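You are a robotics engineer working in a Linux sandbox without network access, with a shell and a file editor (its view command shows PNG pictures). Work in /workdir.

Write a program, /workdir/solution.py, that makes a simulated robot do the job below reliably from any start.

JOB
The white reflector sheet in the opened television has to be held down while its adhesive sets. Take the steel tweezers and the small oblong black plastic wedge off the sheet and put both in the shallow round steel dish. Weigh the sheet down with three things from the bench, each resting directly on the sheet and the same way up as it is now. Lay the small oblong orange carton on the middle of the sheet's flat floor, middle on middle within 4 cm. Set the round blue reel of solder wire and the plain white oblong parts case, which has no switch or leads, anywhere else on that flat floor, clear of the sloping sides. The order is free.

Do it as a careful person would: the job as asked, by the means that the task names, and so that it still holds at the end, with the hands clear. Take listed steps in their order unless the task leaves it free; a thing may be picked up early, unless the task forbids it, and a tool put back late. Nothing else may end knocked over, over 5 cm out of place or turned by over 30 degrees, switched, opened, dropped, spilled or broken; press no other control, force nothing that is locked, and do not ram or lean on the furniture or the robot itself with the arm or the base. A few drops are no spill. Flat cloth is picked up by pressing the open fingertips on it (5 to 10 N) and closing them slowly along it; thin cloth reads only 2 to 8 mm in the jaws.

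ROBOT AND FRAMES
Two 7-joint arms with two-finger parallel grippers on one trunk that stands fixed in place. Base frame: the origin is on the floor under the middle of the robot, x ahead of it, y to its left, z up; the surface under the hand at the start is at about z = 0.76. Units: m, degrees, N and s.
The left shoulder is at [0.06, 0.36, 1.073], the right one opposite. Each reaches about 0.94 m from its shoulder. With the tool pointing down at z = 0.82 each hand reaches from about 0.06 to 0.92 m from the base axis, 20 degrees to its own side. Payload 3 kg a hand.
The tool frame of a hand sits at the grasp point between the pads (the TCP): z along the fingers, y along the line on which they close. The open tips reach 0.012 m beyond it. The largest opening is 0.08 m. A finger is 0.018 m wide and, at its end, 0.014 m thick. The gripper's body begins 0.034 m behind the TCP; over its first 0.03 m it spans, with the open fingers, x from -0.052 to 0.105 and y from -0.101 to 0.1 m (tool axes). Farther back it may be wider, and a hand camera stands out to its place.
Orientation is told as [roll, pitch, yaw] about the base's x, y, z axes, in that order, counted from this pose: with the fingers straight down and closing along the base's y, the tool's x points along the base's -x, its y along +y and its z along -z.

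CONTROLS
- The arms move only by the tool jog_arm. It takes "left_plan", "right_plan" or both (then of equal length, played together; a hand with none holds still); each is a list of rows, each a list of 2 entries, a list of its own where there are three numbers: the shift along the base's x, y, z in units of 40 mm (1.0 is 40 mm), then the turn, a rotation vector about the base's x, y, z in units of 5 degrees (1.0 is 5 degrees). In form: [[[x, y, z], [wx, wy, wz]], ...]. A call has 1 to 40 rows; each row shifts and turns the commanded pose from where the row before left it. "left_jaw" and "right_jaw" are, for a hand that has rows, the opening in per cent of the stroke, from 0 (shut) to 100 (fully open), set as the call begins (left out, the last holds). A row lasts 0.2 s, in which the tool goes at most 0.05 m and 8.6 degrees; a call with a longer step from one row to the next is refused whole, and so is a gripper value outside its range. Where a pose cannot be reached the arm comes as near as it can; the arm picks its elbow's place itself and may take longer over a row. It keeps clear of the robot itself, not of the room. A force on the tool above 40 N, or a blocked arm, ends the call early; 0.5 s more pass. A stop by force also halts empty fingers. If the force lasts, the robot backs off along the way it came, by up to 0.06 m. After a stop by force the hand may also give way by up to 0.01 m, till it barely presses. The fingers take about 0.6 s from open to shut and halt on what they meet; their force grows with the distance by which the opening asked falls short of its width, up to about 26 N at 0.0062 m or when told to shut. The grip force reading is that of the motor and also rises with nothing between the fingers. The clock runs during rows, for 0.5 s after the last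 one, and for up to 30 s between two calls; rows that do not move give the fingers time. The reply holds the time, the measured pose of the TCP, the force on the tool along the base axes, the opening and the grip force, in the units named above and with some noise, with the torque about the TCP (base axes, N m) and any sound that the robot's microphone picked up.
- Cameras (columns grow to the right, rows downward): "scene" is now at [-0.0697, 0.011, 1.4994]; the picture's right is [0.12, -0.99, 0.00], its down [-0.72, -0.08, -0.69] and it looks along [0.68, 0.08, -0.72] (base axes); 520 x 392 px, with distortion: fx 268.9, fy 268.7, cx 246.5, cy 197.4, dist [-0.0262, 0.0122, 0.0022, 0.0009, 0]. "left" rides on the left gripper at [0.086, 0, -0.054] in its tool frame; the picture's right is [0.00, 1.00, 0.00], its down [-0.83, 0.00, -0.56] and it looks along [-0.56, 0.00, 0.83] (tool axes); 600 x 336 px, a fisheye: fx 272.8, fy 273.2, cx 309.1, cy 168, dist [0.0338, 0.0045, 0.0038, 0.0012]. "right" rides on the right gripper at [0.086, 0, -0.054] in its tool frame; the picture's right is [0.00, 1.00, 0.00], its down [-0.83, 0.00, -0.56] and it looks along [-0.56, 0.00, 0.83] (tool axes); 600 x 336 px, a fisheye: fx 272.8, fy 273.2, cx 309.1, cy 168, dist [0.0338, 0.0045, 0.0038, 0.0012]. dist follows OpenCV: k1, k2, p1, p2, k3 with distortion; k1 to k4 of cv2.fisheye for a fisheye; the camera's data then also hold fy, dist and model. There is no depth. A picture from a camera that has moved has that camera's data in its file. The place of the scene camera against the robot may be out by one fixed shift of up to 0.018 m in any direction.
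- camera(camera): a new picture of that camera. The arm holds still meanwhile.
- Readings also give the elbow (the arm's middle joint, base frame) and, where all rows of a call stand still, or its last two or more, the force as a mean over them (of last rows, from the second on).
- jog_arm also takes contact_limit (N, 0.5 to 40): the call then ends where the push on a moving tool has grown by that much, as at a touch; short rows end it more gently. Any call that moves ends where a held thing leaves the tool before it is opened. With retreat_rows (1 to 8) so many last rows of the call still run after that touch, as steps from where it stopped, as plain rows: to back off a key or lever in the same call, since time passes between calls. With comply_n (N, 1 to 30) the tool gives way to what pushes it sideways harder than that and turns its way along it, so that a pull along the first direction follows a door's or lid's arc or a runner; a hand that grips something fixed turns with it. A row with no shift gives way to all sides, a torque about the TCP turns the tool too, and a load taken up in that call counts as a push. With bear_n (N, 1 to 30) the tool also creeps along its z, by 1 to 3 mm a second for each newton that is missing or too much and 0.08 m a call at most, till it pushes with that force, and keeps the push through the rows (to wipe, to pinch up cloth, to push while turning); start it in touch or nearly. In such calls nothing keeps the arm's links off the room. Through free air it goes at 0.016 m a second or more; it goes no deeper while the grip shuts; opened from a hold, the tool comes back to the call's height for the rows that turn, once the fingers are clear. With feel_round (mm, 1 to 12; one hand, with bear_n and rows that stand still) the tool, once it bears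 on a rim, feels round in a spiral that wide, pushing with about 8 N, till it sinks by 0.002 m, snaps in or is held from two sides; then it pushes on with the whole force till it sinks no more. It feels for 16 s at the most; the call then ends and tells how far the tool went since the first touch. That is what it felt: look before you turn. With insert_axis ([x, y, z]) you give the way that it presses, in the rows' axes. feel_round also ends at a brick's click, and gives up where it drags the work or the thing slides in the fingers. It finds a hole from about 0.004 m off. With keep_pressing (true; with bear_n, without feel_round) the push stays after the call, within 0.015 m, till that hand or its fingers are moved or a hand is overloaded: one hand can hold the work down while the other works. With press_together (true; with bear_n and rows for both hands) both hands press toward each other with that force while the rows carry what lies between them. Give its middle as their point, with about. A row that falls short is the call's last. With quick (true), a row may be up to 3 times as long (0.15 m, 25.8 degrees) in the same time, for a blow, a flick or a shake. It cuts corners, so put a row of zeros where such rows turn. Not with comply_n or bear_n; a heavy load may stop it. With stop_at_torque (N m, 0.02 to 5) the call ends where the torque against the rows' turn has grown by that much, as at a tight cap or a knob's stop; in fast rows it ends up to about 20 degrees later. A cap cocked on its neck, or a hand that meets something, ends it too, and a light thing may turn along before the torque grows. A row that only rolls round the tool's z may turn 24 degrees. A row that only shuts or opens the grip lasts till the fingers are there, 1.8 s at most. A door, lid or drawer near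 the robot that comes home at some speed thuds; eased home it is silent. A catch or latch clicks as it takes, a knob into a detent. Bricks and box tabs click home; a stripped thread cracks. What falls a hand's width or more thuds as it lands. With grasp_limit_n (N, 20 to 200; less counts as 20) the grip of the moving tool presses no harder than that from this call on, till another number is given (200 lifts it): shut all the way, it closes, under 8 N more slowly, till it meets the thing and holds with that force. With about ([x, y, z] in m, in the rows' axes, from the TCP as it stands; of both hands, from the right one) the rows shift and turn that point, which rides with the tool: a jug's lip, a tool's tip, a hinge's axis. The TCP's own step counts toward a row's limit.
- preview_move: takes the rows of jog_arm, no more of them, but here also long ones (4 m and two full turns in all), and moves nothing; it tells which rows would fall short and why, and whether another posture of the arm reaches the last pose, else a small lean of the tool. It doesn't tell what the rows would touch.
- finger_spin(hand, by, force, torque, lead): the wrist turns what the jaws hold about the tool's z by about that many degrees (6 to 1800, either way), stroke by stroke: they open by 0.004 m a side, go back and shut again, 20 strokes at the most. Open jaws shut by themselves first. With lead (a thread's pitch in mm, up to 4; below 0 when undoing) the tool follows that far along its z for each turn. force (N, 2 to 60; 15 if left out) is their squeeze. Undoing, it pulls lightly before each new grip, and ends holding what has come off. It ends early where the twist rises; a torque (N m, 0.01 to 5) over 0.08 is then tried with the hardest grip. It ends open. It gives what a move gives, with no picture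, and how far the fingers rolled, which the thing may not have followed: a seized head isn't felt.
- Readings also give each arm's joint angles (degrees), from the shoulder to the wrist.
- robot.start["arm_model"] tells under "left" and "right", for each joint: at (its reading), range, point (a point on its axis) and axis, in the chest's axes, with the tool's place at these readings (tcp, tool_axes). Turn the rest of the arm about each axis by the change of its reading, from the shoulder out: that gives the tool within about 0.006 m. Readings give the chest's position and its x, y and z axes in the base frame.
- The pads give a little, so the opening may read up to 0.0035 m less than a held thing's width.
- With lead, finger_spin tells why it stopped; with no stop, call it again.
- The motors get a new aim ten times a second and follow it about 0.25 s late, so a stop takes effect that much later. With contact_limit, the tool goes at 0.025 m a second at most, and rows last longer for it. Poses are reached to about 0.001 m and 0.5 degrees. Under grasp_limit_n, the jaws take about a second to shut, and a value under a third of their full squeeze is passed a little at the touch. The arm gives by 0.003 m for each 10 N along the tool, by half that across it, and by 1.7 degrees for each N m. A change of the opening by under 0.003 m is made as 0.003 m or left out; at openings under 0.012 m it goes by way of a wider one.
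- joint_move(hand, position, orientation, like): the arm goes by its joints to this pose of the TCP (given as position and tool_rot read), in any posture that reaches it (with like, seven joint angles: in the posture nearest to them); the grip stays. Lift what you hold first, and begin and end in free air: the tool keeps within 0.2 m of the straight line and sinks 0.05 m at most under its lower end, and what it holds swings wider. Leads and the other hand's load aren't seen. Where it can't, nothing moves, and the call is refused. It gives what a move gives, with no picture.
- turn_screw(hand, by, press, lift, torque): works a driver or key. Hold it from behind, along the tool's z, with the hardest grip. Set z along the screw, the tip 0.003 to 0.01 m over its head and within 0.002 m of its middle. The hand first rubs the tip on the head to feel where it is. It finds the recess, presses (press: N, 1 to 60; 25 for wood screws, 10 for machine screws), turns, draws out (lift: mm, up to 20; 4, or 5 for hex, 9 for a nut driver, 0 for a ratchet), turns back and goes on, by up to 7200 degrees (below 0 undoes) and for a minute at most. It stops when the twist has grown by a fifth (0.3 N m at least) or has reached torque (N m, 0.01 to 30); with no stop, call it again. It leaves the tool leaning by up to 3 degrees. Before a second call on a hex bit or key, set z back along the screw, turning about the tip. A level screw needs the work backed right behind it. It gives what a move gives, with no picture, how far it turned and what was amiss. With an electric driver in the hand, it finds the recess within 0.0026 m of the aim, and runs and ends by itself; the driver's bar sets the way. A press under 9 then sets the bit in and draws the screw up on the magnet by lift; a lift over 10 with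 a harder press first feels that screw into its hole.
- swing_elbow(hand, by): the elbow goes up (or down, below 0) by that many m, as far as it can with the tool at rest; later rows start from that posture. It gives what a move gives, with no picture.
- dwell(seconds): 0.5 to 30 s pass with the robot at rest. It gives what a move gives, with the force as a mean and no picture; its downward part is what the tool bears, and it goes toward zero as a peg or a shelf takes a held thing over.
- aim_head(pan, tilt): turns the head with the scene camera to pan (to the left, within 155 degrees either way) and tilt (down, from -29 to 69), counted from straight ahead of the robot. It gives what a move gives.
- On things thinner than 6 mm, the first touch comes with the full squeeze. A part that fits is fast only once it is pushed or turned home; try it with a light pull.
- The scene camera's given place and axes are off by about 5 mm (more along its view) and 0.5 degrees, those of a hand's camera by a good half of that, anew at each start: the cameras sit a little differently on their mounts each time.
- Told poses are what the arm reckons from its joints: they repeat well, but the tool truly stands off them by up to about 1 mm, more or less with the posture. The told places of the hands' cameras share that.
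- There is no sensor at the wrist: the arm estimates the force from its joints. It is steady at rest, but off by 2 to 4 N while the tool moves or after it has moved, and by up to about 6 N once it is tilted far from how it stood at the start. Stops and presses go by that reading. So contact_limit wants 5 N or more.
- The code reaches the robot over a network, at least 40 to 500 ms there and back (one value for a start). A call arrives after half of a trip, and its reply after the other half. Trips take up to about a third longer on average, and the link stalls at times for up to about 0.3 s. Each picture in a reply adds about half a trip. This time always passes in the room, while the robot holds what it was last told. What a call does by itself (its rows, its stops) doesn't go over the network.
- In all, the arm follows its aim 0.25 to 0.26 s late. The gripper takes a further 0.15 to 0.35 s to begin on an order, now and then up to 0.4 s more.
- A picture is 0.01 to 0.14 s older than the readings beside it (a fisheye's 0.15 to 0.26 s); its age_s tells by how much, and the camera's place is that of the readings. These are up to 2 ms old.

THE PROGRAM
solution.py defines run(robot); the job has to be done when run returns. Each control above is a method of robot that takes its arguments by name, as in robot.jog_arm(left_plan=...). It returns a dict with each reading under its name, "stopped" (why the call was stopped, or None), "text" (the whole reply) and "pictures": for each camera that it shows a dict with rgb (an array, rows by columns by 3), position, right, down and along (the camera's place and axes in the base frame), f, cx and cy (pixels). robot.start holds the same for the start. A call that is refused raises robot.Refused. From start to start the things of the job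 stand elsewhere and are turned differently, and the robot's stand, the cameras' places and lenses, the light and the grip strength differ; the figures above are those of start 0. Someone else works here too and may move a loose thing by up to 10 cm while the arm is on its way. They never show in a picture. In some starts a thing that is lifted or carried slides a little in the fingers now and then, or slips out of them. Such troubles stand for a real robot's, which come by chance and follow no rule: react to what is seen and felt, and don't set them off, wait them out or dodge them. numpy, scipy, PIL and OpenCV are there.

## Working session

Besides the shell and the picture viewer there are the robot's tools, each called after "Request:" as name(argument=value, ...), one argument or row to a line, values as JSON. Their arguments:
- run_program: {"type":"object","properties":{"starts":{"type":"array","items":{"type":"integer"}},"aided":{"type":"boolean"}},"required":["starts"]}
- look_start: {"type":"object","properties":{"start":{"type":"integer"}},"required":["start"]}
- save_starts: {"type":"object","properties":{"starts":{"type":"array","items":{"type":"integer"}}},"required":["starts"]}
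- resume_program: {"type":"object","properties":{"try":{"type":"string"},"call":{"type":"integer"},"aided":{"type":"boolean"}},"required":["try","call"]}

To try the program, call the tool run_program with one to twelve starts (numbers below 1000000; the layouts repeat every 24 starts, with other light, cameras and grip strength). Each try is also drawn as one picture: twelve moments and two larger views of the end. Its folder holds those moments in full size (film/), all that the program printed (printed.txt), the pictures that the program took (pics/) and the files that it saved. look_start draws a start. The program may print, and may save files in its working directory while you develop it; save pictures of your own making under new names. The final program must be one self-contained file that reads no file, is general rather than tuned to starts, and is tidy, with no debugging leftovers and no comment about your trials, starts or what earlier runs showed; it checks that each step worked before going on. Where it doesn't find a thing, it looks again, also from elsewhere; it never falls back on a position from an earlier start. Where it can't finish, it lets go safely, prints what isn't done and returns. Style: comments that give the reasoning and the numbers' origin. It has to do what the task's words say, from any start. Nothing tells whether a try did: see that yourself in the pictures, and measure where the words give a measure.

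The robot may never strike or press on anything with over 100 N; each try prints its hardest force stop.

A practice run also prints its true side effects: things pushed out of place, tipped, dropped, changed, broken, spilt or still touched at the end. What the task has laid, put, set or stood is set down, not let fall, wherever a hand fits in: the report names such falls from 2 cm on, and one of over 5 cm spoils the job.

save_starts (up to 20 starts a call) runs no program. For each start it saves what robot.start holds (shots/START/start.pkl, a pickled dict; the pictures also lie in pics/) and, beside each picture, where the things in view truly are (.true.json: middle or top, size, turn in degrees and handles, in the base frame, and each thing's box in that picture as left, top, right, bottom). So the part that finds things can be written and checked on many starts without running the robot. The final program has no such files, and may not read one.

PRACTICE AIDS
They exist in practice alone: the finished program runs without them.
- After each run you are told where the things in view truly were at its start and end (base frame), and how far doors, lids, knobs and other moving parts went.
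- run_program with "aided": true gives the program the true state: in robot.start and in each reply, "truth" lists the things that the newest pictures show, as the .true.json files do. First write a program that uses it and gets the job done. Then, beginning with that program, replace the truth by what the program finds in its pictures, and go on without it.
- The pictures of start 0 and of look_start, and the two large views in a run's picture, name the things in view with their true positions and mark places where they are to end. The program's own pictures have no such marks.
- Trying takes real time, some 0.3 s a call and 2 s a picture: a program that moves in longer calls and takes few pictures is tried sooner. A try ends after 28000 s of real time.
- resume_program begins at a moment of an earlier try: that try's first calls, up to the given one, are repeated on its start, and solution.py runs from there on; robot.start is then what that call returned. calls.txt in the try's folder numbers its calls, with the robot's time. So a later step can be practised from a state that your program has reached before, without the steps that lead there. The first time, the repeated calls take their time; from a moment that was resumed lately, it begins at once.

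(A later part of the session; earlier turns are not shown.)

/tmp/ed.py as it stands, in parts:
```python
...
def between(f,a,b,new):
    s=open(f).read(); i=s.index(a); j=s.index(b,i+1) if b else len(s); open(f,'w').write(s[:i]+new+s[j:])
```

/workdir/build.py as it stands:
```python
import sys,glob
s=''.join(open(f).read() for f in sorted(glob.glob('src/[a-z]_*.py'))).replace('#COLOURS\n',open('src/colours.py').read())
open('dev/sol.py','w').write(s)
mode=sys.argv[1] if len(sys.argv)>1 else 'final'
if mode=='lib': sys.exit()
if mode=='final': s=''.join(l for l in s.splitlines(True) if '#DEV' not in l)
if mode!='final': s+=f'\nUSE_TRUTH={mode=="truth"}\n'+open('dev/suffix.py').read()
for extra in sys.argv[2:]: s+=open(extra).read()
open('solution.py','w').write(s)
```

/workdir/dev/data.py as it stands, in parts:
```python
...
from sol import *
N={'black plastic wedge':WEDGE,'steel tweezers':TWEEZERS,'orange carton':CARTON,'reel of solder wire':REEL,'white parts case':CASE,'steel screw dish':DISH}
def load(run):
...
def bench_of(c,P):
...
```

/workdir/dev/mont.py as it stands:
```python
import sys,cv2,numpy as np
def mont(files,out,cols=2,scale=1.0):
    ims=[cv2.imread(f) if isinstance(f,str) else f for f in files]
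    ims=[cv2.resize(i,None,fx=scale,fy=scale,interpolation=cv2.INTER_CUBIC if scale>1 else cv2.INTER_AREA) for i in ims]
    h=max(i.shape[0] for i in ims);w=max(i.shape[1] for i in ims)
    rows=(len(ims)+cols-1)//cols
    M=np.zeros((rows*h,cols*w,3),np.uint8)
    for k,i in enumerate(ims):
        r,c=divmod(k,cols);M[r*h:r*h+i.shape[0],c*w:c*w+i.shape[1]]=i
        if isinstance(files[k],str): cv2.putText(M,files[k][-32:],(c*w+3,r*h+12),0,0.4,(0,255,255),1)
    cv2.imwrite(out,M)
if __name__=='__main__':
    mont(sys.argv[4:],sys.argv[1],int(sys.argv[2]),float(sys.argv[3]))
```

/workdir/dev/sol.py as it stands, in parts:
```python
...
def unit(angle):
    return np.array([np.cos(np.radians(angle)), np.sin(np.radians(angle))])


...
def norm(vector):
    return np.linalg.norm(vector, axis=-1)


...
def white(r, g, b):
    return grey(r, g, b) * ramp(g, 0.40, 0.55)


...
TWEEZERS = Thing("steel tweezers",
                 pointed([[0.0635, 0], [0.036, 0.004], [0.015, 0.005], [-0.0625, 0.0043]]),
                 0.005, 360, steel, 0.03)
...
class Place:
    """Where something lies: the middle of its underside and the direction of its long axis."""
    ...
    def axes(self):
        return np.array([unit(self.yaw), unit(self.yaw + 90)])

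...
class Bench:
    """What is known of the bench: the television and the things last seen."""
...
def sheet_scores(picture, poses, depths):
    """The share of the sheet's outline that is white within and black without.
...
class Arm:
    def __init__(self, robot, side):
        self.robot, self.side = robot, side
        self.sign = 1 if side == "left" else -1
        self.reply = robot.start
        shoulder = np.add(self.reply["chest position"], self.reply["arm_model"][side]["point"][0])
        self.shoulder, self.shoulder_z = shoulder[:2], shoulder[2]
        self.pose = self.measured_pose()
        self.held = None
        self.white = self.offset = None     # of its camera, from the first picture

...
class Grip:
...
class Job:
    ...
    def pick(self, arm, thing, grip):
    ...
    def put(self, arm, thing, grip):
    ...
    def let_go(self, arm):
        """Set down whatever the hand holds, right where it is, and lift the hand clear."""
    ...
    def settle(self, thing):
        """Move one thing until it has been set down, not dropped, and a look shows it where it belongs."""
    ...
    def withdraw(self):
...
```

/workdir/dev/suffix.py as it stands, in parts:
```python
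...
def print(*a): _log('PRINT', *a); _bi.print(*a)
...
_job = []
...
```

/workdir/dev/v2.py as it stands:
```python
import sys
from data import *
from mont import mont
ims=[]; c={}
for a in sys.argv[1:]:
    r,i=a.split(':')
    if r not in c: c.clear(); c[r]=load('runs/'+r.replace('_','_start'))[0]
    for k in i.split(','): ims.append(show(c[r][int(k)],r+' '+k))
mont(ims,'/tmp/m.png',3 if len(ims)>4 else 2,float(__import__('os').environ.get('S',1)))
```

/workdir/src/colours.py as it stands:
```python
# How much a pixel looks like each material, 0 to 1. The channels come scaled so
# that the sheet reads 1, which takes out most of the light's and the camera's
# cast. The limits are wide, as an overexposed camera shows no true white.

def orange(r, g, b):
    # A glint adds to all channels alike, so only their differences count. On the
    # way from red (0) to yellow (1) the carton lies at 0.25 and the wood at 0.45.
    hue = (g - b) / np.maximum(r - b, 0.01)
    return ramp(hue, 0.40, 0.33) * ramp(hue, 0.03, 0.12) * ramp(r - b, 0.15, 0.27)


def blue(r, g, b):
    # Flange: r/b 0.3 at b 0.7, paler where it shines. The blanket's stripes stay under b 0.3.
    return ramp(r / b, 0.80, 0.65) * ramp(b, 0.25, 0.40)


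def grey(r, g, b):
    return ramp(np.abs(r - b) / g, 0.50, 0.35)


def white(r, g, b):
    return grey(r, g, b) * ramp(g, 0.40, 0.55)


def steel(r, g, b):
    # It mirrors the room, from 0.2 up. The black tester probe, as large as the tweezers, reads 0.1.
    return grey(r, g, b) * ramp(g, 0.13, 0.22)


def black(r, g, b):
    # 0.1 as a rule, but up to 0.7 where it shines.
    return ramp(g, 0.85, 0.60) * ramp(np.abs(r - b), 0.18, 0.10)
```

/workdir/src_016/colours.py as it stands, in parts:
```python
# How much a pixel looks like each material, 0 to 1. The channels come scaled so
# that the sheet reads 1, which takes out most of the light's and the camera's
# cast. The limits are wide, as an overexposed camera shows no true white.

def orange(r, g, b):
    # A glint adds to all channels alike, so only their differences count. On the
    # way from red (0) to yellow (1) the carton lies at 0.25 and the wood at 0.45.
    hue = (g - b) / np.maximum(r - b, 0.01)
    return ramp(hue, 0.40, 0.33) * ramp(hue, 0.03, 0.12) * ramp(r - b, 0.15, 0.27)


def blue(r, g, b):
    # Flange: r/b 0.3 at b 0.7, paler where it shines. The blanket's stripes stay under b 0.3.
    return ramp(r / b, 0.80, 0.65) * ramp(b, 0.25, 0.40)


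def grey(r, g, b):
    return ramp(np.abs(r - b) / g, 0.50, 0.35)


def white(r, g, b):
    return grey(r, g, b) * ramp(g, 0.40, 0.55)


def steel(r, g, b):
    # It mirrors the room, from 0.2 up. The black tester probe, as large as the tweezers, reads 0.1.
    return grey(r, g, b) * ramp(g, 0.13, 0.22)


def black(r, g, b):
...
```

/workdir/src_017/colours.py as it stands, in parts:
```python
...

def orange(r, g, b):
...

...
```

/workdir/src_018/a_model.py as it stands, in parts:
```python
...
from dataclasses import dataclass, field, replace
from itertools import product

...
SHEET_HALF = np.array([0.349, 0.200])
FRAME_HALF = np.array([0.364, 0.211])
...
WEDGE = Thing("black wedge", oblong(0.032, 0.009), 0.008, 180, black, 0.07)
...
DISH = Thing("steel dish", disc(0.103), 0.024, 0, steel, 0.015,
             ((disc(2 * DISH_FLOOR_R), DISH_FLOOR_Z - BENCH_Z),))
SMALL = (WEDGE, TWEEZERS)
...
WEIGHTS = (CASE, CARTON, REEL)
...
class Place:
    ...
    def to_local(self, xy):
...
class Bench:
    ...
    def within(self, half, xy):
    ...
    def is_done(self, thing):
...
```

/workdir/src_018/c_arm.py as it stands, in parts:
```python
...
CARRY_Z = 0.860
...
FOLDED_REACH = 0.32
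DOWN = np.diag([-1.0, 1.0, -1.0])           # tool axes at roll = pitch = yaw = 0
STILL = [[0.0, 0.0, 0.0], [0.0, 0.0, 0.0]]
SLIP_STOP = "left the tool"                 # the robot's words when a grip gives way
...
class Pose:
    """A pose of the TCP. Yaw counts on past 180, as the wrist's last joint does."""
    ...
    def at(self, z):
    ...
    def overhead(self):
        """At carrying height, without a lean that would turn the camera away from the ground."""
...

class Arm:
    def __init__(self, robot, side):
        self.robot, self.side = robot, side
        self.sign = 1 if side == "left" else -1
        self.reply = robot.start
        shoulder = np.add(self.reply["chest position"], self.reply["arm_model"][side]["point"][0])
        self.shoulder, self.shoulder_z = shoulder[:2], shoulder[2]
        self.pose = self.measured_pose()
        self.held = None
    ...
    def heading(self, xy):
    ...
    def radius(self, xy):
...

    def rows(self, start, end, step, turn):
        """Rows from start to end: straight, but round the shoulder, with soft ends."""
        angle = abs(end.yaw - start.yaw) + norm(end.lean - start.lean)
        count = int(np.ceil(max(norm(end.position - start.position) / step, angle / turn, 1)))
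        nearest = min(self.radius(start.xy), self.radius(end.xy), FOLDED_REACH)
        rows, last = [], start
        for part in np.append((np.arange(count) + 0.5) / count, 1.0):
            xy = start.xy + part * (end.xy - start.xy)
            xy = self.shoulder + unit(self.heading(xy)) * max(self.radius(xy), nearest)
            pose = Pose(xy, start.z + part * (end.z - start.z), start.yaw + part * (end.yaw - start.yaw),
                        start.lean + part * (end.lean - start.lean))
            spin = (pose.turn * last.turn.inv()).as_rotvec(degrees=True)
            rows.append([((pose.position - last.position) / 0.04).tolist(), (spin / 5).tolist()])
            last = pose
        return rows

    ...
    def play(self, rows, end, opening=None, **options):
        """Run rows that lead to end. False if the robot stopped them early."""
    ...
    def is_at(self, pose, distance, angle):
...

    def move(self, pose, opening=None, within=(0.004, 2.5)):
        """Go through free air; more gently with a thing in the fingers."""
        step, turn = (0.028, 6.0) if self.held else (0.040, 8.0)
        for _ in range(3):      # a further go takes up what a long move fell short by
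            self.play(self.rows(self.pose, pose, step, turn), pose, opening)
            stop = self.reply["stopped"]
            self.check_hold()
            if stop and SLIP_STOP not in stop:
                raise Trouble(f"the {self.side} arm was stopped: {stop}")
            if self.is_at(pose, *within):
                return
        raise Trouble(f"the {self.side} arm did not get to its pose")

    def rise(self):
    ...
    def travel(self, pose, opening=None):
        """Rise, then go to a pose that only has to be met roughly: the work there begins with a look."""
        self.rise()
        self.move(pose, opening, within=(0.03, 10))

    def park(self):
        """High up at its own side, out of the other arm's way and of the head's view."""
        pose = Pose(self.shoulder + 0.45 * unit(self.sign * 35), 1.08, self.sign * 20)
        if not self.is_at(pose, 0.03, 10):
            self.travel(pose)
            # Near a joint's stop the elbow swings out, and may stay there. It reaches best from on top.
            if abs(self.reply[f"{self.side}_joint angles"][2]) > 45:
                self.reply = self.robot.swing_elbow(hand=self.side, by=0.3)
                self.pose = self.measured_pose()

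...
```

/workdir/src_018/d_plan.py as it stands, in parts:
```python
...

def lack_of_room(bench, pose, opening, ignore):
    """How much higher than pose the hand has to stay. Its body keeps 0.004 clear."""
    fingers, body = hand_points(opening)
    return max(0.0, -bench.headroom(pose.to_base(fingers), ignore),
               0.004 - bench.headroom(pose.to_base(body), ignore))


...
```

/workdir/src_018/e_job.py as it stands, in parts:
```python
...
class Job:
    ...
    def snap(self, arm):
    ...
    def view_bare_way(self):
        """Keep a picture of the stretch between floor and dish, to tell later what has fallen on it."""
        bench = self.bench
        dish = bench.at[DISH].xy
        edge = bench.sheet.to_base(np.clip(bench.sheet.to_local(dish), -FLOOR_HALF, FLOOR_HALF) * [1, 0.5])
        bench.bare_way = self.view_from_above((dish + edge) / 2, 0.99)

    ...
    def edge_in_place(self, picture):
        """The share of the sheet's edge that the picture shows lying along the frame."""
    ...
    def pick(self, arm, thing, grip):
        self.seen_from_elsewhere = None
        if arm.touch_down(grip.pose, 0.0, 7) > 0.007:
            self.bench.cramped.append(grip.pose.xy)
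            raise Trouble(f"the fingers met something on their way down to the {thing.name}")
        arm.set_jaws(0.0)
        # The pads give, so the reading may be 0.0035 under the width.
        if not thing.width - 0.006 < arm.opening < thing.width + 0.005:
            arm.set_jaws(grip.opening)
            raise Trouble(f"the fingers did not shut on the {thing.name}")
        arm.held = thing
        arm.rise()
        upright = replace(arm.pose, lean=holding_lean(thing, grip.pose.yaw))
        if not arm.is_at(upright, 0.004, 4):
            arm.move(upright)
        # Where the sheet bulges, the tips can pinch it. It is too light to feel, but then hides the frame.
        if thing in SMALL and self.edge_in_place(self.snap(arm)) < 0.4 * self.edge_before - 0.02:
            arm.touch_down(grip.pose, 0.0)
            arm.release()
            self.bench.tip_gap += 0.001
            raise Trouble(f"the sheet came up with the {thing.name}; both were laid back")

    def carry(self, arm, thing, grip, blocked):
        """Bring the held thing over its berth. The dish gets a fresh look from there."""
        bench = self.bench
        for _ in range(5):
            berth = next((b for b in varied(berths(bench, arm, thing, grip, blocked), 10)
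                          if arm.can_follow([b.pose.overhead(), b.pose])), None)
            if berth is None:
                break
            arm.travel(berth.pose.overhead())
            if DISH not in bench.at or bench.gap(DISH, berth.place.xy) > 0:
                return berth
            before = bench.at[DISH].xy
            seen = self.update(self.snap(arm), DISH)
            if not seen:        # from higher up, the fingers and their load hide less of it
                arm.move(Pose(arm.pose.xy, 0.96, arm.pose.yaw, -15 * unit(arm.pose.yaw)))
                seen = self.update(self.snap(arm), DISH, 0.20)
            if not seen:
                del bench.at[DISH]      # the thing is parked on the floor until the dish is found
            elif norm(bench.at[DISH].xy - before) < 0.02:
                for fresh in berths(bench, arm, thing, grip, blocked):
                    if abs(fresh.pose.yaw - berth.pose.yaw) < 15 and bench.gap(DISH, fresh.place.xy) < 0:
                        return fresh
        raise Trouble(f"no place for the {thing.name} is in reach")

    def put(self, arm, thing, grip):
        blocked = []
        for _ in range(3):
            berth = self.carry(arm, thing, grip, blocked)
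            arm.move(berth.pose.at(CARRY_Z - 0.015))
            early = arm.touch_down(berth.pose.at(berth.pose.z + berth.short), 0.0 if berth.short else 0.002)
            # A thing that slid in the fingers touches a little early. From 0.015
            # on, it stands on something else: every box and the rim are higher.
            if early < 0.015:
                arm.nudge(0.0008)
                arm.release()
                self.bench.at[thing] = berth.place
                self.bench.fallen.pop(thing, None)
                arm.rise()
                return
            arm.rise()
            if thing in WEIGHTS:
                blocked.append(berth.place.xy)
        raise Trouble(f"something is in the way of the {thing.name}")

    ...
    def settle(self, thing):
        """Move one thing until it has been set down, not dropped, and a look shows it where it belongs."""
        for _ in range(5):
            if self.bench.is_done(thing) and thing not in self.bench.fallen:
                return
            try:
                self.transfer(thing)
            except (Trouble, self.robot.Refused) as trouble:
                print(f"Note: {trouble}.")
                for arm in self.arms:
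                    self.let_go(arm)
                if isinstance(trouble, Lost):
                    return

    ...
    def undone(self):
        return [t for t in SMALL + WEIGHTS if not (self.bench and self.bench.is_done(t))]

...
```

View /tmp/m.png

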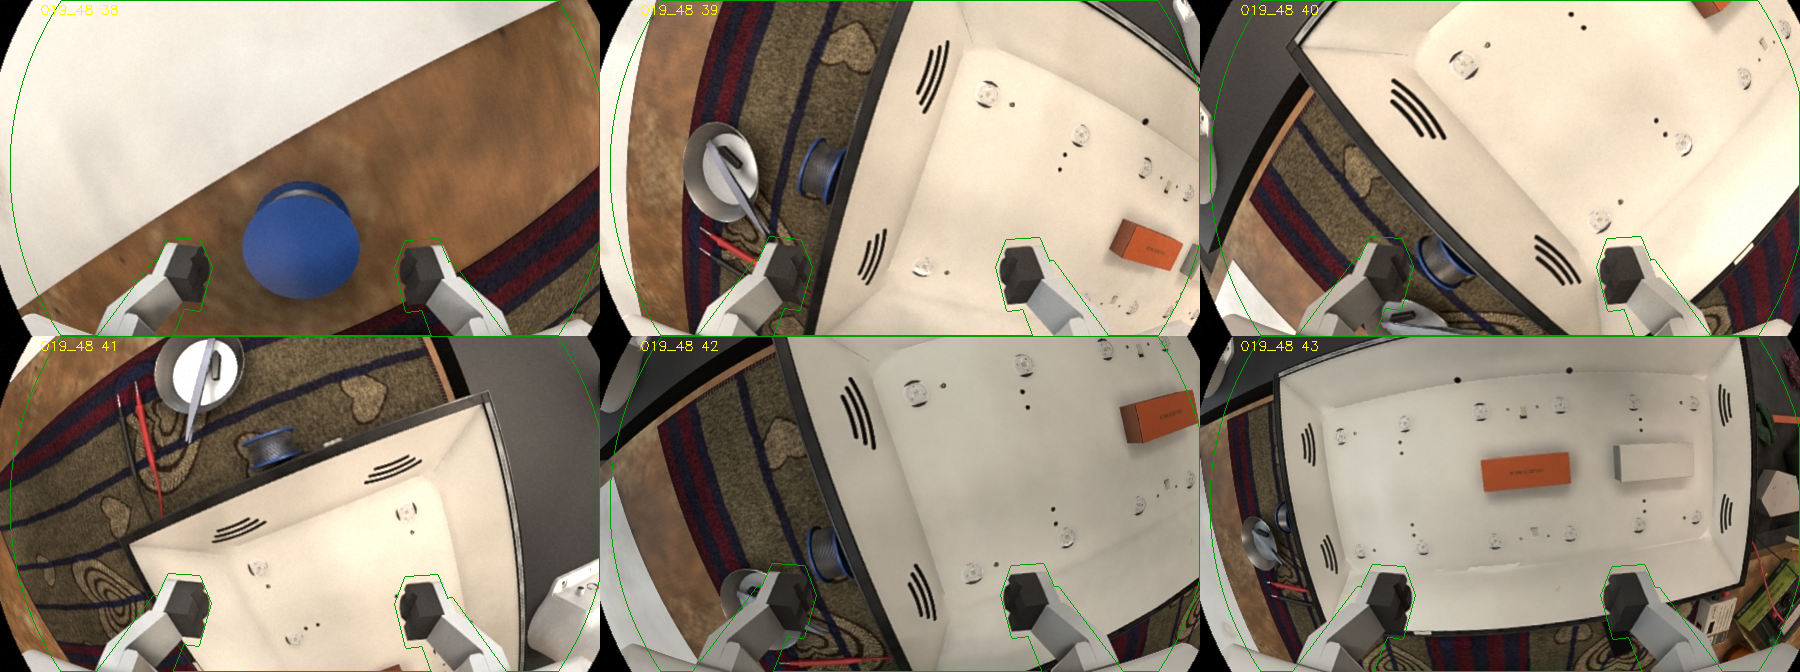

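```bash
cd /workdir && cat dev/ed.py && cat > /tmp/e.py <<'EOF'
import sys; sys.path.insert(0,'dev')
def sub(f,a,b):
    s=open(f).read(); assert s.count(a)==1,(f,a,s.count(a)); open(f,'w').write(s.replace(a,b))
A='src/c_arm.py'; P='src/d_plan.py'; J='src/e_job.py'
sub(A,'''    def rows(self, start, end, step, turn):
        """Rows from start to end: straight, but round the shoulder, with soft ends."""''',
'''    def rows(self, start, end, step, turn, z_at=None):
        """Rows from start to end: straight, but round the shoulder, with soft ends.

        z_at, if given, tells the height for each xy on the way.
        """''')
sub(A,'''            pose = Pose(xy, start.z + part * (end.z - start.z), start.yaw + part * (end.yaw - start.yaw),
                        start.lean + part * (end.lean - start.lean))''',
'''            pose = Pose(xy, z_at(xy) if z_at else start.z + part * (end.z - start.z),
                        start.yaw + part * (end.yaw - start.yaw), start.lean + part * (end.lean - start.lean))''')
sub(A,'def move(self, pose, opening=None, within=(0.004, 2.5)):','def move(self, pose, opening=None, within=CLOSELY, z_at=None):')
sub(A,'self.play(self.rows(self.pose, pose, step, turn), pose, opening)','self.play(self.rows(self.pose, pose, step, turn, z_at), pose, opening)')
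sub(A,'self.move(pose, opening, within=(0.03, 10))','self.move(pose, opening, ROUGHLY)')
sub(A,'if not self.is_at(pose, 0.03, 10):','if not self.is_at(pose, *ROUGHLY):')
sub(A,'''STILL = [[''','''CLOSELY, ROUGHLY = (0.004, 2.5), (0.03, 10)     # distance and angle by which a pose may be missed
STILL = [[''')
sub(P,'''def lack_of_room(''','''def carry_z(bench, thing, xy):
    """The height of the TCP that carries the thing over xy.

    Once past the frame it comes down until the thing is 0.04 over the floor or
    the dish. That still clears a box by 0.01, and keeps the fall short if it slips.
    """
    inside = (FRAME_HALF - np.abs(bench.sheet.to_local(xy))).min()
    past = (-inside if thing in SMALL else inside) - thing.length / 2
    return np.interp(past, (0.015, 0.055), (CARRY_Z, 0.820 if thing is WEDGE else 0.834))


def lack_of_room(''')
sub(J,'''        arm.held = thing
        arm.rise()
''','''        arm.held = thing
        arm.move(arm.pose.at(carry_z(self.bench, thing, arm.pose.xy)))
''')
sub(J,'''        if thing in SMALL and self.edge_in_place(self.snap(arm)) < 0.4 * self.edge_before - 0.02:''',
'''        if (thing in SMALL and self.bench.within(SHEET_HALF, grip.pose.xy)
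                and self.edge_in_place(self.snap(arm)) < 0.4 * self.edge_before - 0.02):''')
sub(J,'''            arm.travel(berth.pose.overhead())
            if DISH''','''            arm.move(berth.pose.overhead().at(z_at(berth.pose.xy)), within=ROUGHLY, z_at=z_at)
            if DISH''')
sub(J,'''        bench = self.bench
        for _ in range(5):
            berth = next(''','''        bench = self.bench
        z_at = partial(carry_z, bench, thing)
        for _ in range(5):
            berth = next(''')
sub(J,'''            arm.move(berth.pose.at(CARRY_Z - 0.015))''','''            arm.move(berth.pose.at(berth.pose.z + 0.04))''')
sub(J,'''            if self.bench.is_done(thing) and thing not in self.bench.fallen:
                return''','''            if thing not in self.undone():
                return''')
sub(J,'''        return [t for t in SMALL + WEIGHTS if not (self.bench and self.bench.is_done(t))]''',
'''        """What is not in its place, or only fell there."""
        bench = self.bench
        return [thing for thing in SMALL + WEIGHTS if not bench or not bench.is_done(thing) or thing in bench.fallen]''')
sub('src/a_model.py','from itertools import product','from functools import partial\nfrom itertools import product')
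EOF
python3 /tmp/e.py; grep -n "def rows" -A20 src/c_arm.py
```

```text
import re
def sub(f,a,b,cnt=1):
    s=open(f).read(); assert s.count(a)>=1,(f,a); open(f,'w').write(s.replace(a,b,cnt))
def between(f,a,b,new):
    s=open(f).read(); i=s.index(a); j=s.index(b,i+1) if b else len(s); open(f,'w').write(s[:i]+new+s[j:])
117:    def rows(self, start, end, step, turn, z_at=None):
118-        """Rows from start to end: straight, but round the shoulder, with soft ends.
119-
120-        z_at, if given, tells the height for each xy on the way.
121-        """
122-        angle = abs(end.yaw - start.yaw) + norm(end.lean - start.lean)
123-        count = int(np.ceil(max(norm(end.position - start.position) / step, angle / turn, 1)))
124-        nearest = min(self.radius(start.xy), self.radius(end.xy), FOLDED_REACH)
125-        rows, last = [], start
126-        for part in np.append((np.arange(count) + 0.5) / count, 1.0):
127-            xy = start.xy + part * (end.xy - start.xy)
128-            xy = self.shoulder + unit(self.heading(xy)) * max(self.radius(xy), nearest)
129-            pose = Pose(xy, z_at(xy) if z_at else start.z + part * (end.z - start.z),
130-                        start.yaw + part * (end.yaw - start.yaw), start.lean + part * (end.lean - start.lean))
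131-            spin = (pose.turn * last.turn.inv()).as_rotvec(degrees=True)
132-            rows.append([((pose.position - last.position) / 0.04).tolist(), (spin / 5).tolist()])
133-            last = pose
134-        return rows
135-
136-    def can_follow(self, poses):
137-        """Ask the robot whether this chain of poses is in reach and clear of itself."""
```

```bash
cd /workdir && cat > /tmp/e.py <<'EOF'
import sys; sys.path.insert(0,'dev')
from ed import *
A='src/c_arm.py'
between(A,'    def rows(self','            spin =','''    def rows(self, start, end, step, turn, relief=even):
        """Rows from start to end: straight, but round the shoulder, with soft ends.

        On top of that the way rises and falls with relief, a height for each xy.
        """
        angle = abs(end.yaw - start.yaw) + norm(end.lean - start.lean)
        count = int(np.ceil(max(norm(end.position - start.position) / step, angle / turn, 1)))
        nearest = min(self.radius(start.xy), self.radius(end.xy), FOLDED_REACH)
        heights = [pose.z - relief(pose.xy) for pose in (start, end)]
        rows, last = [], start
        for part in np.append((np.arange(count) + 0.5) / count, 1.0):
            xy = start.xy + part * (end.xy - start.xy)
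            xy = self.shoulder + unit(self.heading(xy)) * max(self.radius(xy), nearest)
            pose = Pose(xy, relief(xy) + np.interp(part, (0, 1), heights),
                        start.yaw + part * (end.yaw - start.yaw), start.lean + part * (end.lean - start.lean))
''')
sub(A,'within=CLOSELY, z_at=None','within=CLOSELY, relief=even')
sub(A,'turn, z_at)','turn, relief)')
sub(A,'class Arm:','''def even(xy):
    """The relief of a way that neither rises nor falls."""
    return 0.0


class Arm:''')
J='src/e_job.py'
sub(J,'z_at = partial','relief = partial')
sub(J,'at(z_at(berth.pose.xy)), within=ROUGHLY, z_at=z_at)','at(relief(berth.pose.xy)), within=ROUGHLY, relief=relief)')
EOF
python3 /tmp/e.py; python3 build.py log; grep -n "" runs/017_start63/calls.txt | awk -F'[: ]+' 'NR>75 && NR<125' | cut -c1-110; awk '$1>185 && $1<225' runs/017_start63/log.txt | grep -v "jog" | cut -c1-170
```

```text
76:76 146.3 s camera
77:77 150.9 s jog_arm
78:78 155.1 s jog_arm
79:79 156.1 s jog_arm
80:80 156.2 s camera
81:81 160.0 s jog_arm
82:82 161.0 s jog_arm
83:83 161.1 s camera
84:84 163.6 s jog_arm
85:85 164.6 s jog_arm
86:86 164.7 s camera
87:87 167.4 s preview_move
88:88 170.6 s jog_arm
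89:89 171.6 s jog_arm
90:90 171.7 s camera
91:91 174.8 s jog_arm
92:92 175.8 s jog_arm
93:93 176.2 s camera
94:94 178.7 s jog_arm
95:95 180.5 s jog_arm
96:96 182.8 s jog_arm
97:97 184.8 s jog_arm
98:98 186.2 s jog_arm
99:99 186.6 s preview_move
100:100 187.8 s jog_arm
101:101 189.2 s jog_arm
102:102 191.2 s jog_arm
103:103 192.9 s jog_arm
104:104 193.9 s jog_arm
105:105 194.0 s camera
106:106 197.2 s preview_move
107:107 198.9 s jog_arm
108:108 199.9 s jog_arm
109:109 200.0 s camera
110:110 203.2 s jog_arm
111:111 204.2 s jog_arm
112:112 204.3 s camera
113:113 206.6 s jog_arm
114:114 208.4 s jog_arm
115:115 210.6 s jog_arm
116:116 212.6 s jog_arm
117:117 214.0 s jog_arm
118:118 214.4 s preview_move
119:119 217.8 s jog_arm
120:120 218.8 s jog_arm
121:121 219.0 s camera
122:122 221.3 s jog_arm
123:123 222.3 s jog_arm
124:124 222.4 s camera
 186.2 PUT left steel tweezers 
 186.2 CARRY left steel tweezers  
 191.2 DROPPED steel tweezers 3 17 [0.467 0.065]
 191.2 PRINT Note: the steel tweezers slipped out of the fingers.
 191.2 SEARCH steel tweezers
 191.2 LOOK_AROUND steel tweezers
 193.9 FIND steel tweezers pic 24 r 0.2 [0.4558 0.1481] 353 s=0.70 err=[-0.2 -0.9] true ([0.456, 0.149, 0.774], -9.0, 1) 1.3s
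 193.9 APPROACH steel tweezers
 199.9 FIND steel tweezers pic 25 r 0.13 [0.4563 0.1487] 351 s=0.81 err=[ 0.3 -0.3] true ([0.456, 0.149, 0.774], -9.0, 1) 1.3s
 204.2 FIND steel tweezers pic 26 r 0.13 [0.4572 0.149 ] 351 s=0.84 err=[ 1.2 -0. ] true ([0.456, 0.149, 0.774], -9.0, 1) 1.2s
 206.6    -> left Grip(pose=Pose(xy=array([0.45329719, 0.14962394]), z=0.7852, yaw=-8.974603174603203, lean=array([ 0., -0.])), opening=0.03, turn=0, height=0.0132, cost=
 206.6 PICK left steel tweezers 
 214.0 PUT left steel tweezers 
 214.0 CARRY left steel tweezers  
 218.8 FIND steel dish pic 27 r 0.13 none true ([0.496, -0.192, 0.774], -169.0, 0) 0.6s
 222.3 FIND steel dish pic 28 r 0.2 none true ([0.496, -0.192, 0.774], -169.0, 0) 0.6s
```

```bash
cd /workdir && python3 - <<'EOF'
import sys; sys.path.insert(0,'dev')
from data import *
P,C=load('runs/017_start63'); c=[c for c in C if c['pic']==26][0]; b=bench_of(c,P)
e=lambda q: sheet_scores(q,np.array([[*b.sheet.xy,b.sheet.yaw,1]]),(0.008,0.012))[0]
print([round(e(P[i]),3) for i in (24,25,26,27,28)])
q=P[25]; off=q.axes@(q.position-q.data['position'])
am=pickle.load(open('shots/15/start.pkl','rb'))['arm_model']
at=', '.join(f'{n}: Place(np.array({p.xy.round(4).tolist()}), {p.yaw:.1f}, {p.z})' for n in ('WEDGE','TWEEZERS','CARTON','REEL','CASE','DISH') for t,p in b.at.items() if t is globals()[n])
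open('dev/x_pinch.py','w').write(f'''
def _run(robot):
    robot.start.setdefault('arm_model', {{s: dict(point=[p]) for s, p in {[(s,list(map(float,am[s]['point'][0]))) for s in ('left','right')]}}})
    job = Job(robot); _job.append(job); b = job.bench = Bench(Place(np.array({b.sheet.xy.tolist()}), {b.sheet.yaw}))
    b.at = {{{at}}}
    arm = job.arms[0]; arm.white = np.array({q.white.tolist()}); arm.offset = np.array({off.tolist()}); job.edge_before = {e(q)}
    grip = Grip(Pose(np.array([0.45329719, 0.14962394]), 0.7852, -8.9746), 0.03, 0, 0.0132, 0); arm.pose = grip.pose.at(.8152)
    try:
        job.pick(arm, TWEEZERS, grip); job.put(arm, TWEEZERS, grip)
    except Trouble as t:
        print(t); job.let_go(arm); job.settle(TWEEZERS)
    job.withdraw(); print([t.name for t in job.undone()])
''')
EOF
python3 build.py log dev/x_pinch.py
```

```text
[np.float32(0.221), np.float32(0.143), np.float32(0.053), np.float32(0.013), np.float32(0.0)]
```

Request:
resume_program(
  try="017_start63",
  call=113,
  aided=true,
)

```text
start 63: the program ran to its end; ended at 284 s after 43 calls; force stops 0; side effects: black wedge was dropped, not set down; black plastic wedge was let fall 8 cm into its place; picture: runs/020_start63/film.png
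truly, at the start (base frame, m): steel tweezers middle [0.439, 0.242, 0.773], turned -4.0 degrees; steel screw dish middle [0.496, -0.192, 0.774], turned -169.0 degrees; black plastic wedge middle [0.448, 0.13, 0.777], turned -91.0 degrees; orange carton middle [0.848, 0.071, 0.775], turned -31.0 degrees; backlight pan of the television top [0.445, 0.35, 0.773], turned -90.0 degrees; white parts case middle [0.279, -0.159, 0.777], turned 79.0 degrees; reel of solder wire middle [0.447, -0.304, 0.773], turned -23.0 degrees; sprung leg of the steel tweezers middle [0.438, 0.242, 0.776], turned to 3.4 degrees (shut 0.0, open 4.0); heart pattern blanket middle [0.635, 0.243, 0.761], its own corners [[0.26, 0.733, 0.761], [0.26, -0.215, 0.761], [1.01, -0.215, 0.761], [1.01, 0.582, 0.761]], 100% lying open; white reflector sheet middle [0.451, 0.349, 0.782], its own corners [[0.251, 0.698, 0.809], [0.251, 0.002, 0.809], [0.652, 0.002, 0.808], [0.652, 0.698, 0.808]], 100% lying open; opened television middle [0.45, 0.348, 0.788], turned -90.0 degrees; black lead of the LED tester middle [0.641, 0.329, 0.764]; red lead of the LED tester middle [0.631, 0.344, 0.764]; red probe of the LED tester middle [0.6, -0.123, 0.766], turned -98.0 degrees; black probe of the LED tester middle [0.63, -0.123, 0.766], turned -98.0 degrees; black stand foot of the television middle [0.714, 0.479, 0.768], turned -164.0 degrees
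truly, at the end (base frame, m): steel tweezers middle [0.521, -0.197, 0.781], turned -11.0 degrees; steel screw dish middle [0.496, -0.192, 0.774], turned -170.0 degrees; black plastic wedge middle [0.5, -0.08, 0.766], turned 80.0 degrees; orange carton middle [0.848, 0.071, 0.775], turned -31.0 degrees; backlight pan of the television top [0.445, 0.35, 0.773], turned -90.0 degrees; white parts case middle [0.279, -0.159, 0.777], turned 79.0 degrees; reel of solder wire middle [0.447, -0.304, 0.773], turned -23.0 degrees; red lead of the multimeter middle [0.439, 0.739, 0.758]; black lead of the multimeter middle [0.399, 0.738, 0.746]; white diffuser plate middle [0.635, -0.545, 0.761], turned 0.0 degrees; white reflector sheet middle [0.452, 0.349, 0.782], its own corners [[0.251, 0.698, 0.809], [0.252, 0.002, 0.808], [0.653, 0.003, 0.809], [0.652, 0.698, 0.808]], 100% lying open; opened television middle [0.45, 0.348, 0.788], turned -90.0 degrees; LED strip tester middle [0.732, 0.683, 0.78], turned -92.0 degrees; black stand foot of the television middle [0.714, 0.479, 0.768], turned -164.0 degrees
truly, parts that move: sprung leg of the steel tweezers turns from 0 (shut) to 4 (open) degrees: 3.4 at the start, 3.3 to 3.6 on the way, 3.4 at the end; red rocker switch of the LED tester turns from -12 (shut) to 12 (open) degrees: -12 at the start, -12 to -12 on the way, -12 at the end; top drawer of the chest slides from 0 (shut) to 380 (open) mm: 0 at the start, 0 to 0 on the way, 0 at the end; small drawer marked RESISTORS slides from 0 (shut) to 110 (open) mm: 0 at the start, 0 to 0 on the way, 0 at the end; range dial of the multimeter turns from -180 (shut) to 180 (open) degrees: -0 at the start, -0 to -0 on the way, -0 at the end; second drawer of the chest slides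 from 0 (shut) to 380 (open) mm: 0 at the start, 0 to 0 on the way, 0 at the end
the sheet came up with the steel tweezers; both were laid back
['black wedge', 'white parts case', 'orange carton', 'reel of solder wire']
```

```bash
cd /workdir && python3 build.py log; grep -v -e "->" runs/020_start63/log.txt | sed 's/ q \[.*\] //' | cut -c1-140; python3 - <<'EOF'
import sys,glob,cv2; sys.path.insert(0,'dev')
from mont import mont
f=sorted(glob.glob('runs/020_start63/pics/*left.png'))[-6:]; print(f)
mont([cv2.imread(x) for x in f],'/tmp/m.png',3,0.9)
EOF
```

```text
 206.6 PICK left steel tweezers 
 208.4   jog left 6 {'contact_limit': 10} [0.4531, 0.1495, 0.7917] [0.0, -0.1, -9.1] F [-1.0, -1.3, -0.2] w 0.0301 
 210.6   jog left 8 {'contact_limit': 7} [0.4533, 0.1498, 0.7852] [0.0, -0.1, -9.1] F [1.3, -1.3, -0.5] w 0.0301 
 212.7   jog left 5 {'left_jaw': 0.0} [0.4533, 0.1498, 0.7855] [0.0, -0.1, -9.1] F [1.1, -1.5, -0.3] w 0.0085 
 214.1   jog left 4 {} [0.4528, 0.1501, 0.8603] [0.0, 0.0, -9.0] F [-1.5, -1.0, -1.1] w 0.0085 
 215.1   jog left 2 {} [0.4528, 0.1499, 0.8601] [0.0, 0.0, -9.0] F [-1.4, -0.9, -0.7] w 0.0085 
 215.1 EDGE 0.0
 218.9   jog left 15 {'contact_limit': 10} [0.4534, 0.1496, 0.792] [0.0, -0.1, -9.1] F [-1.5, -2.0, 1.6] w 0.0085 
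 221.1   jog left 8 {'contact_limit': 5} [0.4534, 0.1497, 0.7857] [0.0, -0.1, -9.1] F [0.4, -0.3, 0.2] w 0.0085 
 223.6   jog left 5 {'left_jaw': 22.5} [0.453, 0.1495, 0.7846] [0.0, -0.1, -9.1] F [0.8, -1.4, 0.4] w 0.0155 
 223.6 PRINT the sheet came up with the steel tweezers; both were laid back
 225.3   jog left 3 {} [0.4529, 0.1496, 0.8601] [0.0, -0.1, -9.1] F [-0.2, -2.8, 0.4] w 0.0185 
 228.7   jog left 14 {} [0.4283, 0.6188, 1.079] [0.0, -0.1, 19.9] F [-1.5, -1.6, -0.7] w 0.0185 
 232.6   jog right 15 {'right_jaw': 100.0} [0.4838, -0.0705, 0.9894] [-0.1, 24.1, 13.9] F [-0.8, -0.4, -1.0] w 0.08 
 233.6   jog right 2 {} [0.484, -0.0709, 0.9895] [-0.1, 24.0, 13.8] F [-0.6, -0.4, -1.2] w 0.08 
 233.6 APPROACH steel tweezers
 239.2   jog right 15 {} [0.4284, -0.6184, 1.0796] [0.0, 0.4, -19.9] F [0.7, 1.7, -1.3] w 0.08 
 242.8   jog left 14 {'left_jaw': 100.0} [0.4514, 0.1483, 0.8599] [0.4, -0.1, -8.9] F [-1.3, -1.9, 0.3] w 0.0799 
 243.8   jog left 2 {} [0.4519, 0.1486, 0.8599] [0.3, -0.2, -8.9] F [-1.5, -2.0, 0.1] w 0.0799 
 243.8 EDGE 0.109
 243.8 FIND steel tweezers pic 1 r 0.13 [0.4567 0.1472] 350 s=0.81 err=[ 0.7 -0.8] true ([0.456, 0.148, 0.773], -10.0, 1) 1.3s
 247.0   jog left 3 {'left_jaw': 37.5} [0.4522, 0.1478, 0.8157] [-0.2, -0.1, -10.0] F [-0.6, -0.9, -1.9] w 0.0302 
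 248.1   jog left 2 {} [0.4522, 0.1478, 0.8158] [-0.2, -0.1, -10.0] F [-0.8, -0.9, -2.0] w 0.0302 
 248.1 FIND steel tweezers pic 2 r 0.13 [0.4565 0.1475] 350 s=0.81 err=[ 0.5 -0.5] true ([0.456, 0.148, 0.773], -10.0, 1) 1.2s
 250.5   jog left 2 {'left_jaw': 37.5} [0.4522, 0.1478, 0.8157] [-0.2, -0.1, -10.0] F [-0.6, -1.1, -1.9] w 0.0302 
 250.5 PICK left steel tweezers 
 252.3   jog left 6 {'contact_limit': 10} [0.4526, 0.1475, 0.7919] [-0.1, -0.1, -10.0] F [-1.6, -1.2, -2.2] w 0.0302 
 254.6   jog left 8 {'contact_limit': 7} [0.4522, 0.1478, 0.7862] [-0.2, -0.1, -10.0] F [-0.5, -2.2, 0.0] w 0.0302 
 256.6   jog left 5 {'left_jaw': 0.0} [0.4523, 0.1478, 0.7862] [-0.2, -0.1, -10.0] F [-0.5, -2.3, 0.1] w 0.0085 
 258.0   jog left 4 {} [0.452, 0.148, 0.8595] [-0.2, -0.1, -10.0] F [-0.3, 0.0, -1.8] w 0.0085 
 259.1   jog left 2 {} [0.4518, 0.1478, 0.8596] [-0.2, -0.1, -10.0] F [-0.3, -0.2, -0.8] w 0.0085 
 259.1 EDGE 0.161
 259.1 PUT left steel tweezers 
 259.1 CARRY left steel tweezers  
 263.0   jog left 14 {} [0.5132, -0.1948, 0.8331] [0.2, -0.3, -10.4] F [-0.7, -1.4, -0.5] w 0.0085 
 264.0   jog left 2 {} [0.5132, -0.1947, 0.8334] [0.1, -0.3, -10.4] F [-0.5, -1.4, -0.4] w 0.0085 
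 264.0 FIND steel dish pic 3 r 0.13 [ 0.4966 -0.1923] 0 s=0.63 err=[ 0.6 -0.3] true ([0.496, -0.192, 0.774], -169.0, 0) 0.2s
 266.1   jog left 4 {} [0.5139, -0.1963, 0.8337] [0.0, -14.3, -10.4] F [0.5, -2.0, -0.1] w 0.0085 
 268.4   jog left 8 {'contact_limit': 10} [0.5142, -0.1961, 0.7993] [0.0, -14.3, -10.3] F [-0.6, -1.2, -0.2] w 0.0085 
 271.0   jog left 10 {'contact_limit': 5} [0.5146, -0.1963, 0.7935] [0.0, -14.1, -10.3] F [0.6, -0.9, 3.1] w 0.0085 
 272.0   jog left 2 {} [0.5145, -0.1963, 0.7935] [0.0, -14.1, -10.3] F [0.7, -0.7, 3.1] w 0.0085 
 273.8   jog left 5 {'left_jaw': 22.5} [0.5144, -0.196, 0.7925] [0.0, -14.1, -10.3] F [-0.4, -0.8, 0.7] w 0.0185 
 275.0   jog left 3 {} [0.5138, -0.1959, 0.8594] [0.0, -14.1, -10.3] F [-2.2, -1.2, -0.6] w 0.0185 
 275.0 CONFIRM left steel tweezers
 276.8   jog left 3 {'left_jaw': 100.0} [0.5137, -0.1964, 0.8801] [0.1, -0.4, -10.1] F [0.0, -1.0, -1.4] w 0.08 
 277.8   jog left 2 {} [0.5137, -0.1964, 0.8799] [0.1, -0.4, -10.1] F [0.1, -1.1, -1.2] w 0.08 
 277.8 FIND steel dish pic 4 r 0.13 [ 0.4969 -0.1923] 0 s=0.69 err=[ 0.9 -0.3] true ([0.496, -0.192, 0.774], -170.0, 0) 0.2s
 277.8 FIND steel tweezers pic 4 r 0.05 [ 0.5197 -0.198 ] 350 s=0.80 lean=13 z=0.782 err=[-1.8 -0.9] true ([0.521, -0.197, 0.781], -11.0, 13
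 277.8 WITHDRAW
 284.3   jog left 23 {} [0.4284, 0.617, 1.0793] [-0.1, -0.2, 19.5] F [-0.2, -2.0, 0.0] w 0.08 
 284.3 PRINT ['black wedge', 'white parts case', 'orange carton', 'reel of solder wire']
['runs/020_start63/pics/146_left.png', 'runs/020_start63/pics/161_left.png', 'runs/020_start63/pics/164_left.png', 'runs/020_start63/pics/172_left.png', 'runs/020_start63/pics/176_left.png', 'runs/020_start63/pics/186_left.png']
```

View /tmp/m.png

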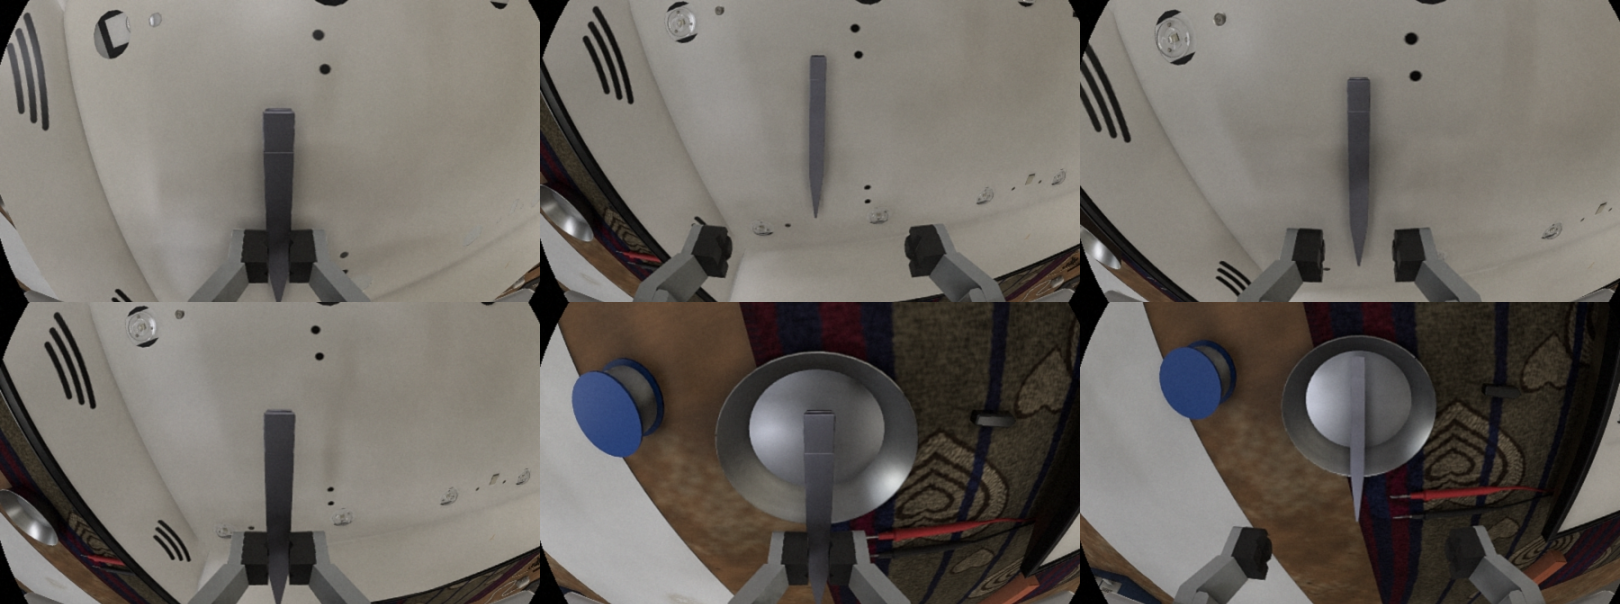

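```bash
cd /workdir && for s in 49 50 51 57 48; do echo == $s; awk '/DROPPED black/{f=1} /SETTLED black/{f=0} f' runs/019_start$s/log.txt | grep "FIND black" | sed 's/FIND black wedge//' | cut -c1-150; done; python3 dev/v2.py 019_49:5,8,9,10 019_51:8,9
```

```text
== 49
  92.6  pic 8 r 0.2 none true ([0.434, -0.038, 0.766], 87.0, 180) 3.0s
 100.4  pic 9 r 0.2 none true ([0.434, -0.038, 0.766], 87.0, 180) 2.7s
 109.4  pic 10 r 0.2 [ 0.6055 -0.0043] -4 s=0.49 err=[171.5  33.7] true ([0.434, -0.038, 0.766], 87.0, 180) 3.1s
 122.5  pic 11 r 0.2 none true ([0.434, -0.038, 0.766], 87.0, 180) 2.9s
 130.0  pic 12 r 0.4 [ 0.5293 -0.0682] 180 s=0.69 err=[ 95.3 -30.2] true ([0.434, -0.038, 0.766], 87.0, 180) 1.3s
 135.3  pic 13 r 0.4 [0.6213 0.0008] 174 s=0.67 err=[187.3  38.8] true ([0.434, -0.038, 0.766], 87.0, 180) 1.0s
 145.0  pic 14 r 0.4 [ 0.4337 -0.0415] 87 s=0.62 err=[-0.3 -3.5] true ([0.434, -0.038, 0.766], 87.0, 180) 3.5s
 152.7  pic 15 r 0.4 [0.6219 0.0689] 0 s=0.61 err=[187.9 106.9] true ([0.434, -0.038, 0.766], 87.0, 180) 1.4s
 159.6  pic 16 r 0.13 none true ([0.434, -0.038, 0.766], 87.0, 180) 2.2s
 165.6  pic 17 r 0.2 [ 0.5141 -0.1549] 97 s=0.42 err=[  80.1 -116.9] true ([0.434, -0.038, 0.766], 87.0, 180) 2.9s
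 173.3  pic 18 r 0.2 [ 0.4367 -0.0379] 87 s=0.55 err=[2.7 0.1] true ([0.434, -0.038, 0.766], 87.0, 180) 3.1s
 188.1  pic 19 r 0.13 none true ([0.434, -0.038, 0.766], 87.0, 180) 3.1s
 202.3  pic 20 r 0.2 [ 0.4337 -0.0423] 85 s=0.42 err=[-0.3 -4.3] true ([0.434, -0.038, 0.766], 87.0, 180) 3.0s
 217.0  pic 21 r 0.13 none true ([0.434, -0.038, 0.766], 87.0, 180) 3.0s
 223.4  pic 22 r 0.13 none true ([0.434, -0.038, 0.766], 87.0, 180) 2.7s
 257.2  pic 24 r 0.05 [ 0.4448 -0.1461] 80 s=0.72 err=[ 0.8 -1.1] true ([0.444, -0.145, 0.77], 81.0, 180) 0.1s
== 50
  97.3  pic 8 r 0.2 [ 0.3203 -0.1796] 90 s=0.44 err=[2.3 1.4] true ([0.318, -0.181, 0.766], -87.0, 0) 1.8s
 103.9  pic 9 r 0.2 [ 0.3192 -0.1795] 88 s=0.44 err=[1.2 1.5] true ([0.318, -0.181, 0.766], -87.0, 0) 2.1s
 117.1  pic 10 r 0.13 [ 0.3176 -0.1767] 99 s=0.50 err=[-0.4  4.3] true ([0.318, -0.181, 0.766], -87.0, 0) 2.1s
 122.7  pic 11 r 0.13 [ 0.3177 -0.1761] 91 s=0.49 err=[-0.3  4.9] true ([0.318, -0.181, 0.766], -87.0, 0) 2.0s
 156.7  pic 13 r 0.05 [ 0.2734 -0.2913] 91 s=0.70 err=[0.4 4.7] true ([0.273, -0.296, 0.77], -90.0, 0) 0.1s
== 51
  91.0  pic 8 r 0.2 none true ([0.496, -0.268, 0.777], -103.0, 91) 2.7s
  98.7  pic 9 r 0.2 [ 0.496  -0.2676] 76 s=0.46 err=[0.  0.4] true ([0.496, -0.268, 0.777], -103.0, 91) 2.8s
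 108.1  pic 10 r 0.2 [ 0.4965 -0.2698] 77 s=0.59 err=[ 0.5 -1.8] true ([0.496, -0.268, 0.777], -103.0, 91) 3.0s
 116.1  pic 11 r 0.13 [ 0.4947 -0.2685] 75 s=0.38 err=[-1.3 -0.5] true ([0.496, -0.268, 0.777], -103.0, 91) 2.5s
 122.4  pic 12 r 0.13 [ 0.4966 -0.2665] 74 s=0.52 err=[0.6 1.5] true ([0.496, -0.268, 0.777], -103.0, 91) 2.5s
 156.7  pic 14 r 0.05 [ 0.6648 -0.5071] 70 s=0.41 err=[-1.2  0.9] true ([0.666, -0.508, 0.771], -110.0, 90) 0.1s
== 57
  87.2  pic 8 r 0.2 [0.4478 0.1067] 92 s=0.45 err=[-1.2 -1.3] true ([0.449, 0.108, 0.777], -88.0, 90) 2.3s
  94.2  pic 9 r 0.2 [0.4465 0.1087] 92 s=0.40 err=[-2.5  0.7] true ([0.449, 0.108, 0.777], -88.0, 90) 2.5s
 101.0  pic 10 r 0.13 [0.448  0.1082] 97 s=0.43 err=[-1.   0.2] true ([0.449, 0.108, 0.777], -88.0, 90) 2.1s
 106.5  pic 11 r 0.13 [0.4485 0.1107] 86 s=0.41 err=[-0.5  2.7] true ([0.449, 0.108, 0.777], -88.0, 90) 2.1s
 140.2  pic 13 r 0.05 [ 0.4395 -0.1684] 80 s=0.54 err=[-0.5  1.6] true ([0.44, -0.17, 0.771], -100.0, 90) 0.1s
== 48
  89.7  pic 8 r 0.2 [0.3994 0.0567] 84 s=0.54 err=[-1.6  0.7] true ([0.401, 0.056, 0.777], -94.0, 1) 3.0s
 103.5  pic 9 r 0.13 [0.3998 0.0594] 85 s=0.77 err=[-1.2  3.4] true ([0.401, 0.056, 0.777], -94.0, 1) 0.4s
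 107.4  pic 10 r 0.13 [0.3997 0.0589] 85 s=0.71 err=[-1.3  2.9] true ([0.401, 0.056, 0.777], -94.0, 1) 0.5s
 139.1  pic 12 r 0.05 [ 0.4434 -0.1894] 79 s=0.82 err=[-0.6  3.6] true ([0.444, -0.193, 0.77], -101.0, 0) 0.1s
```

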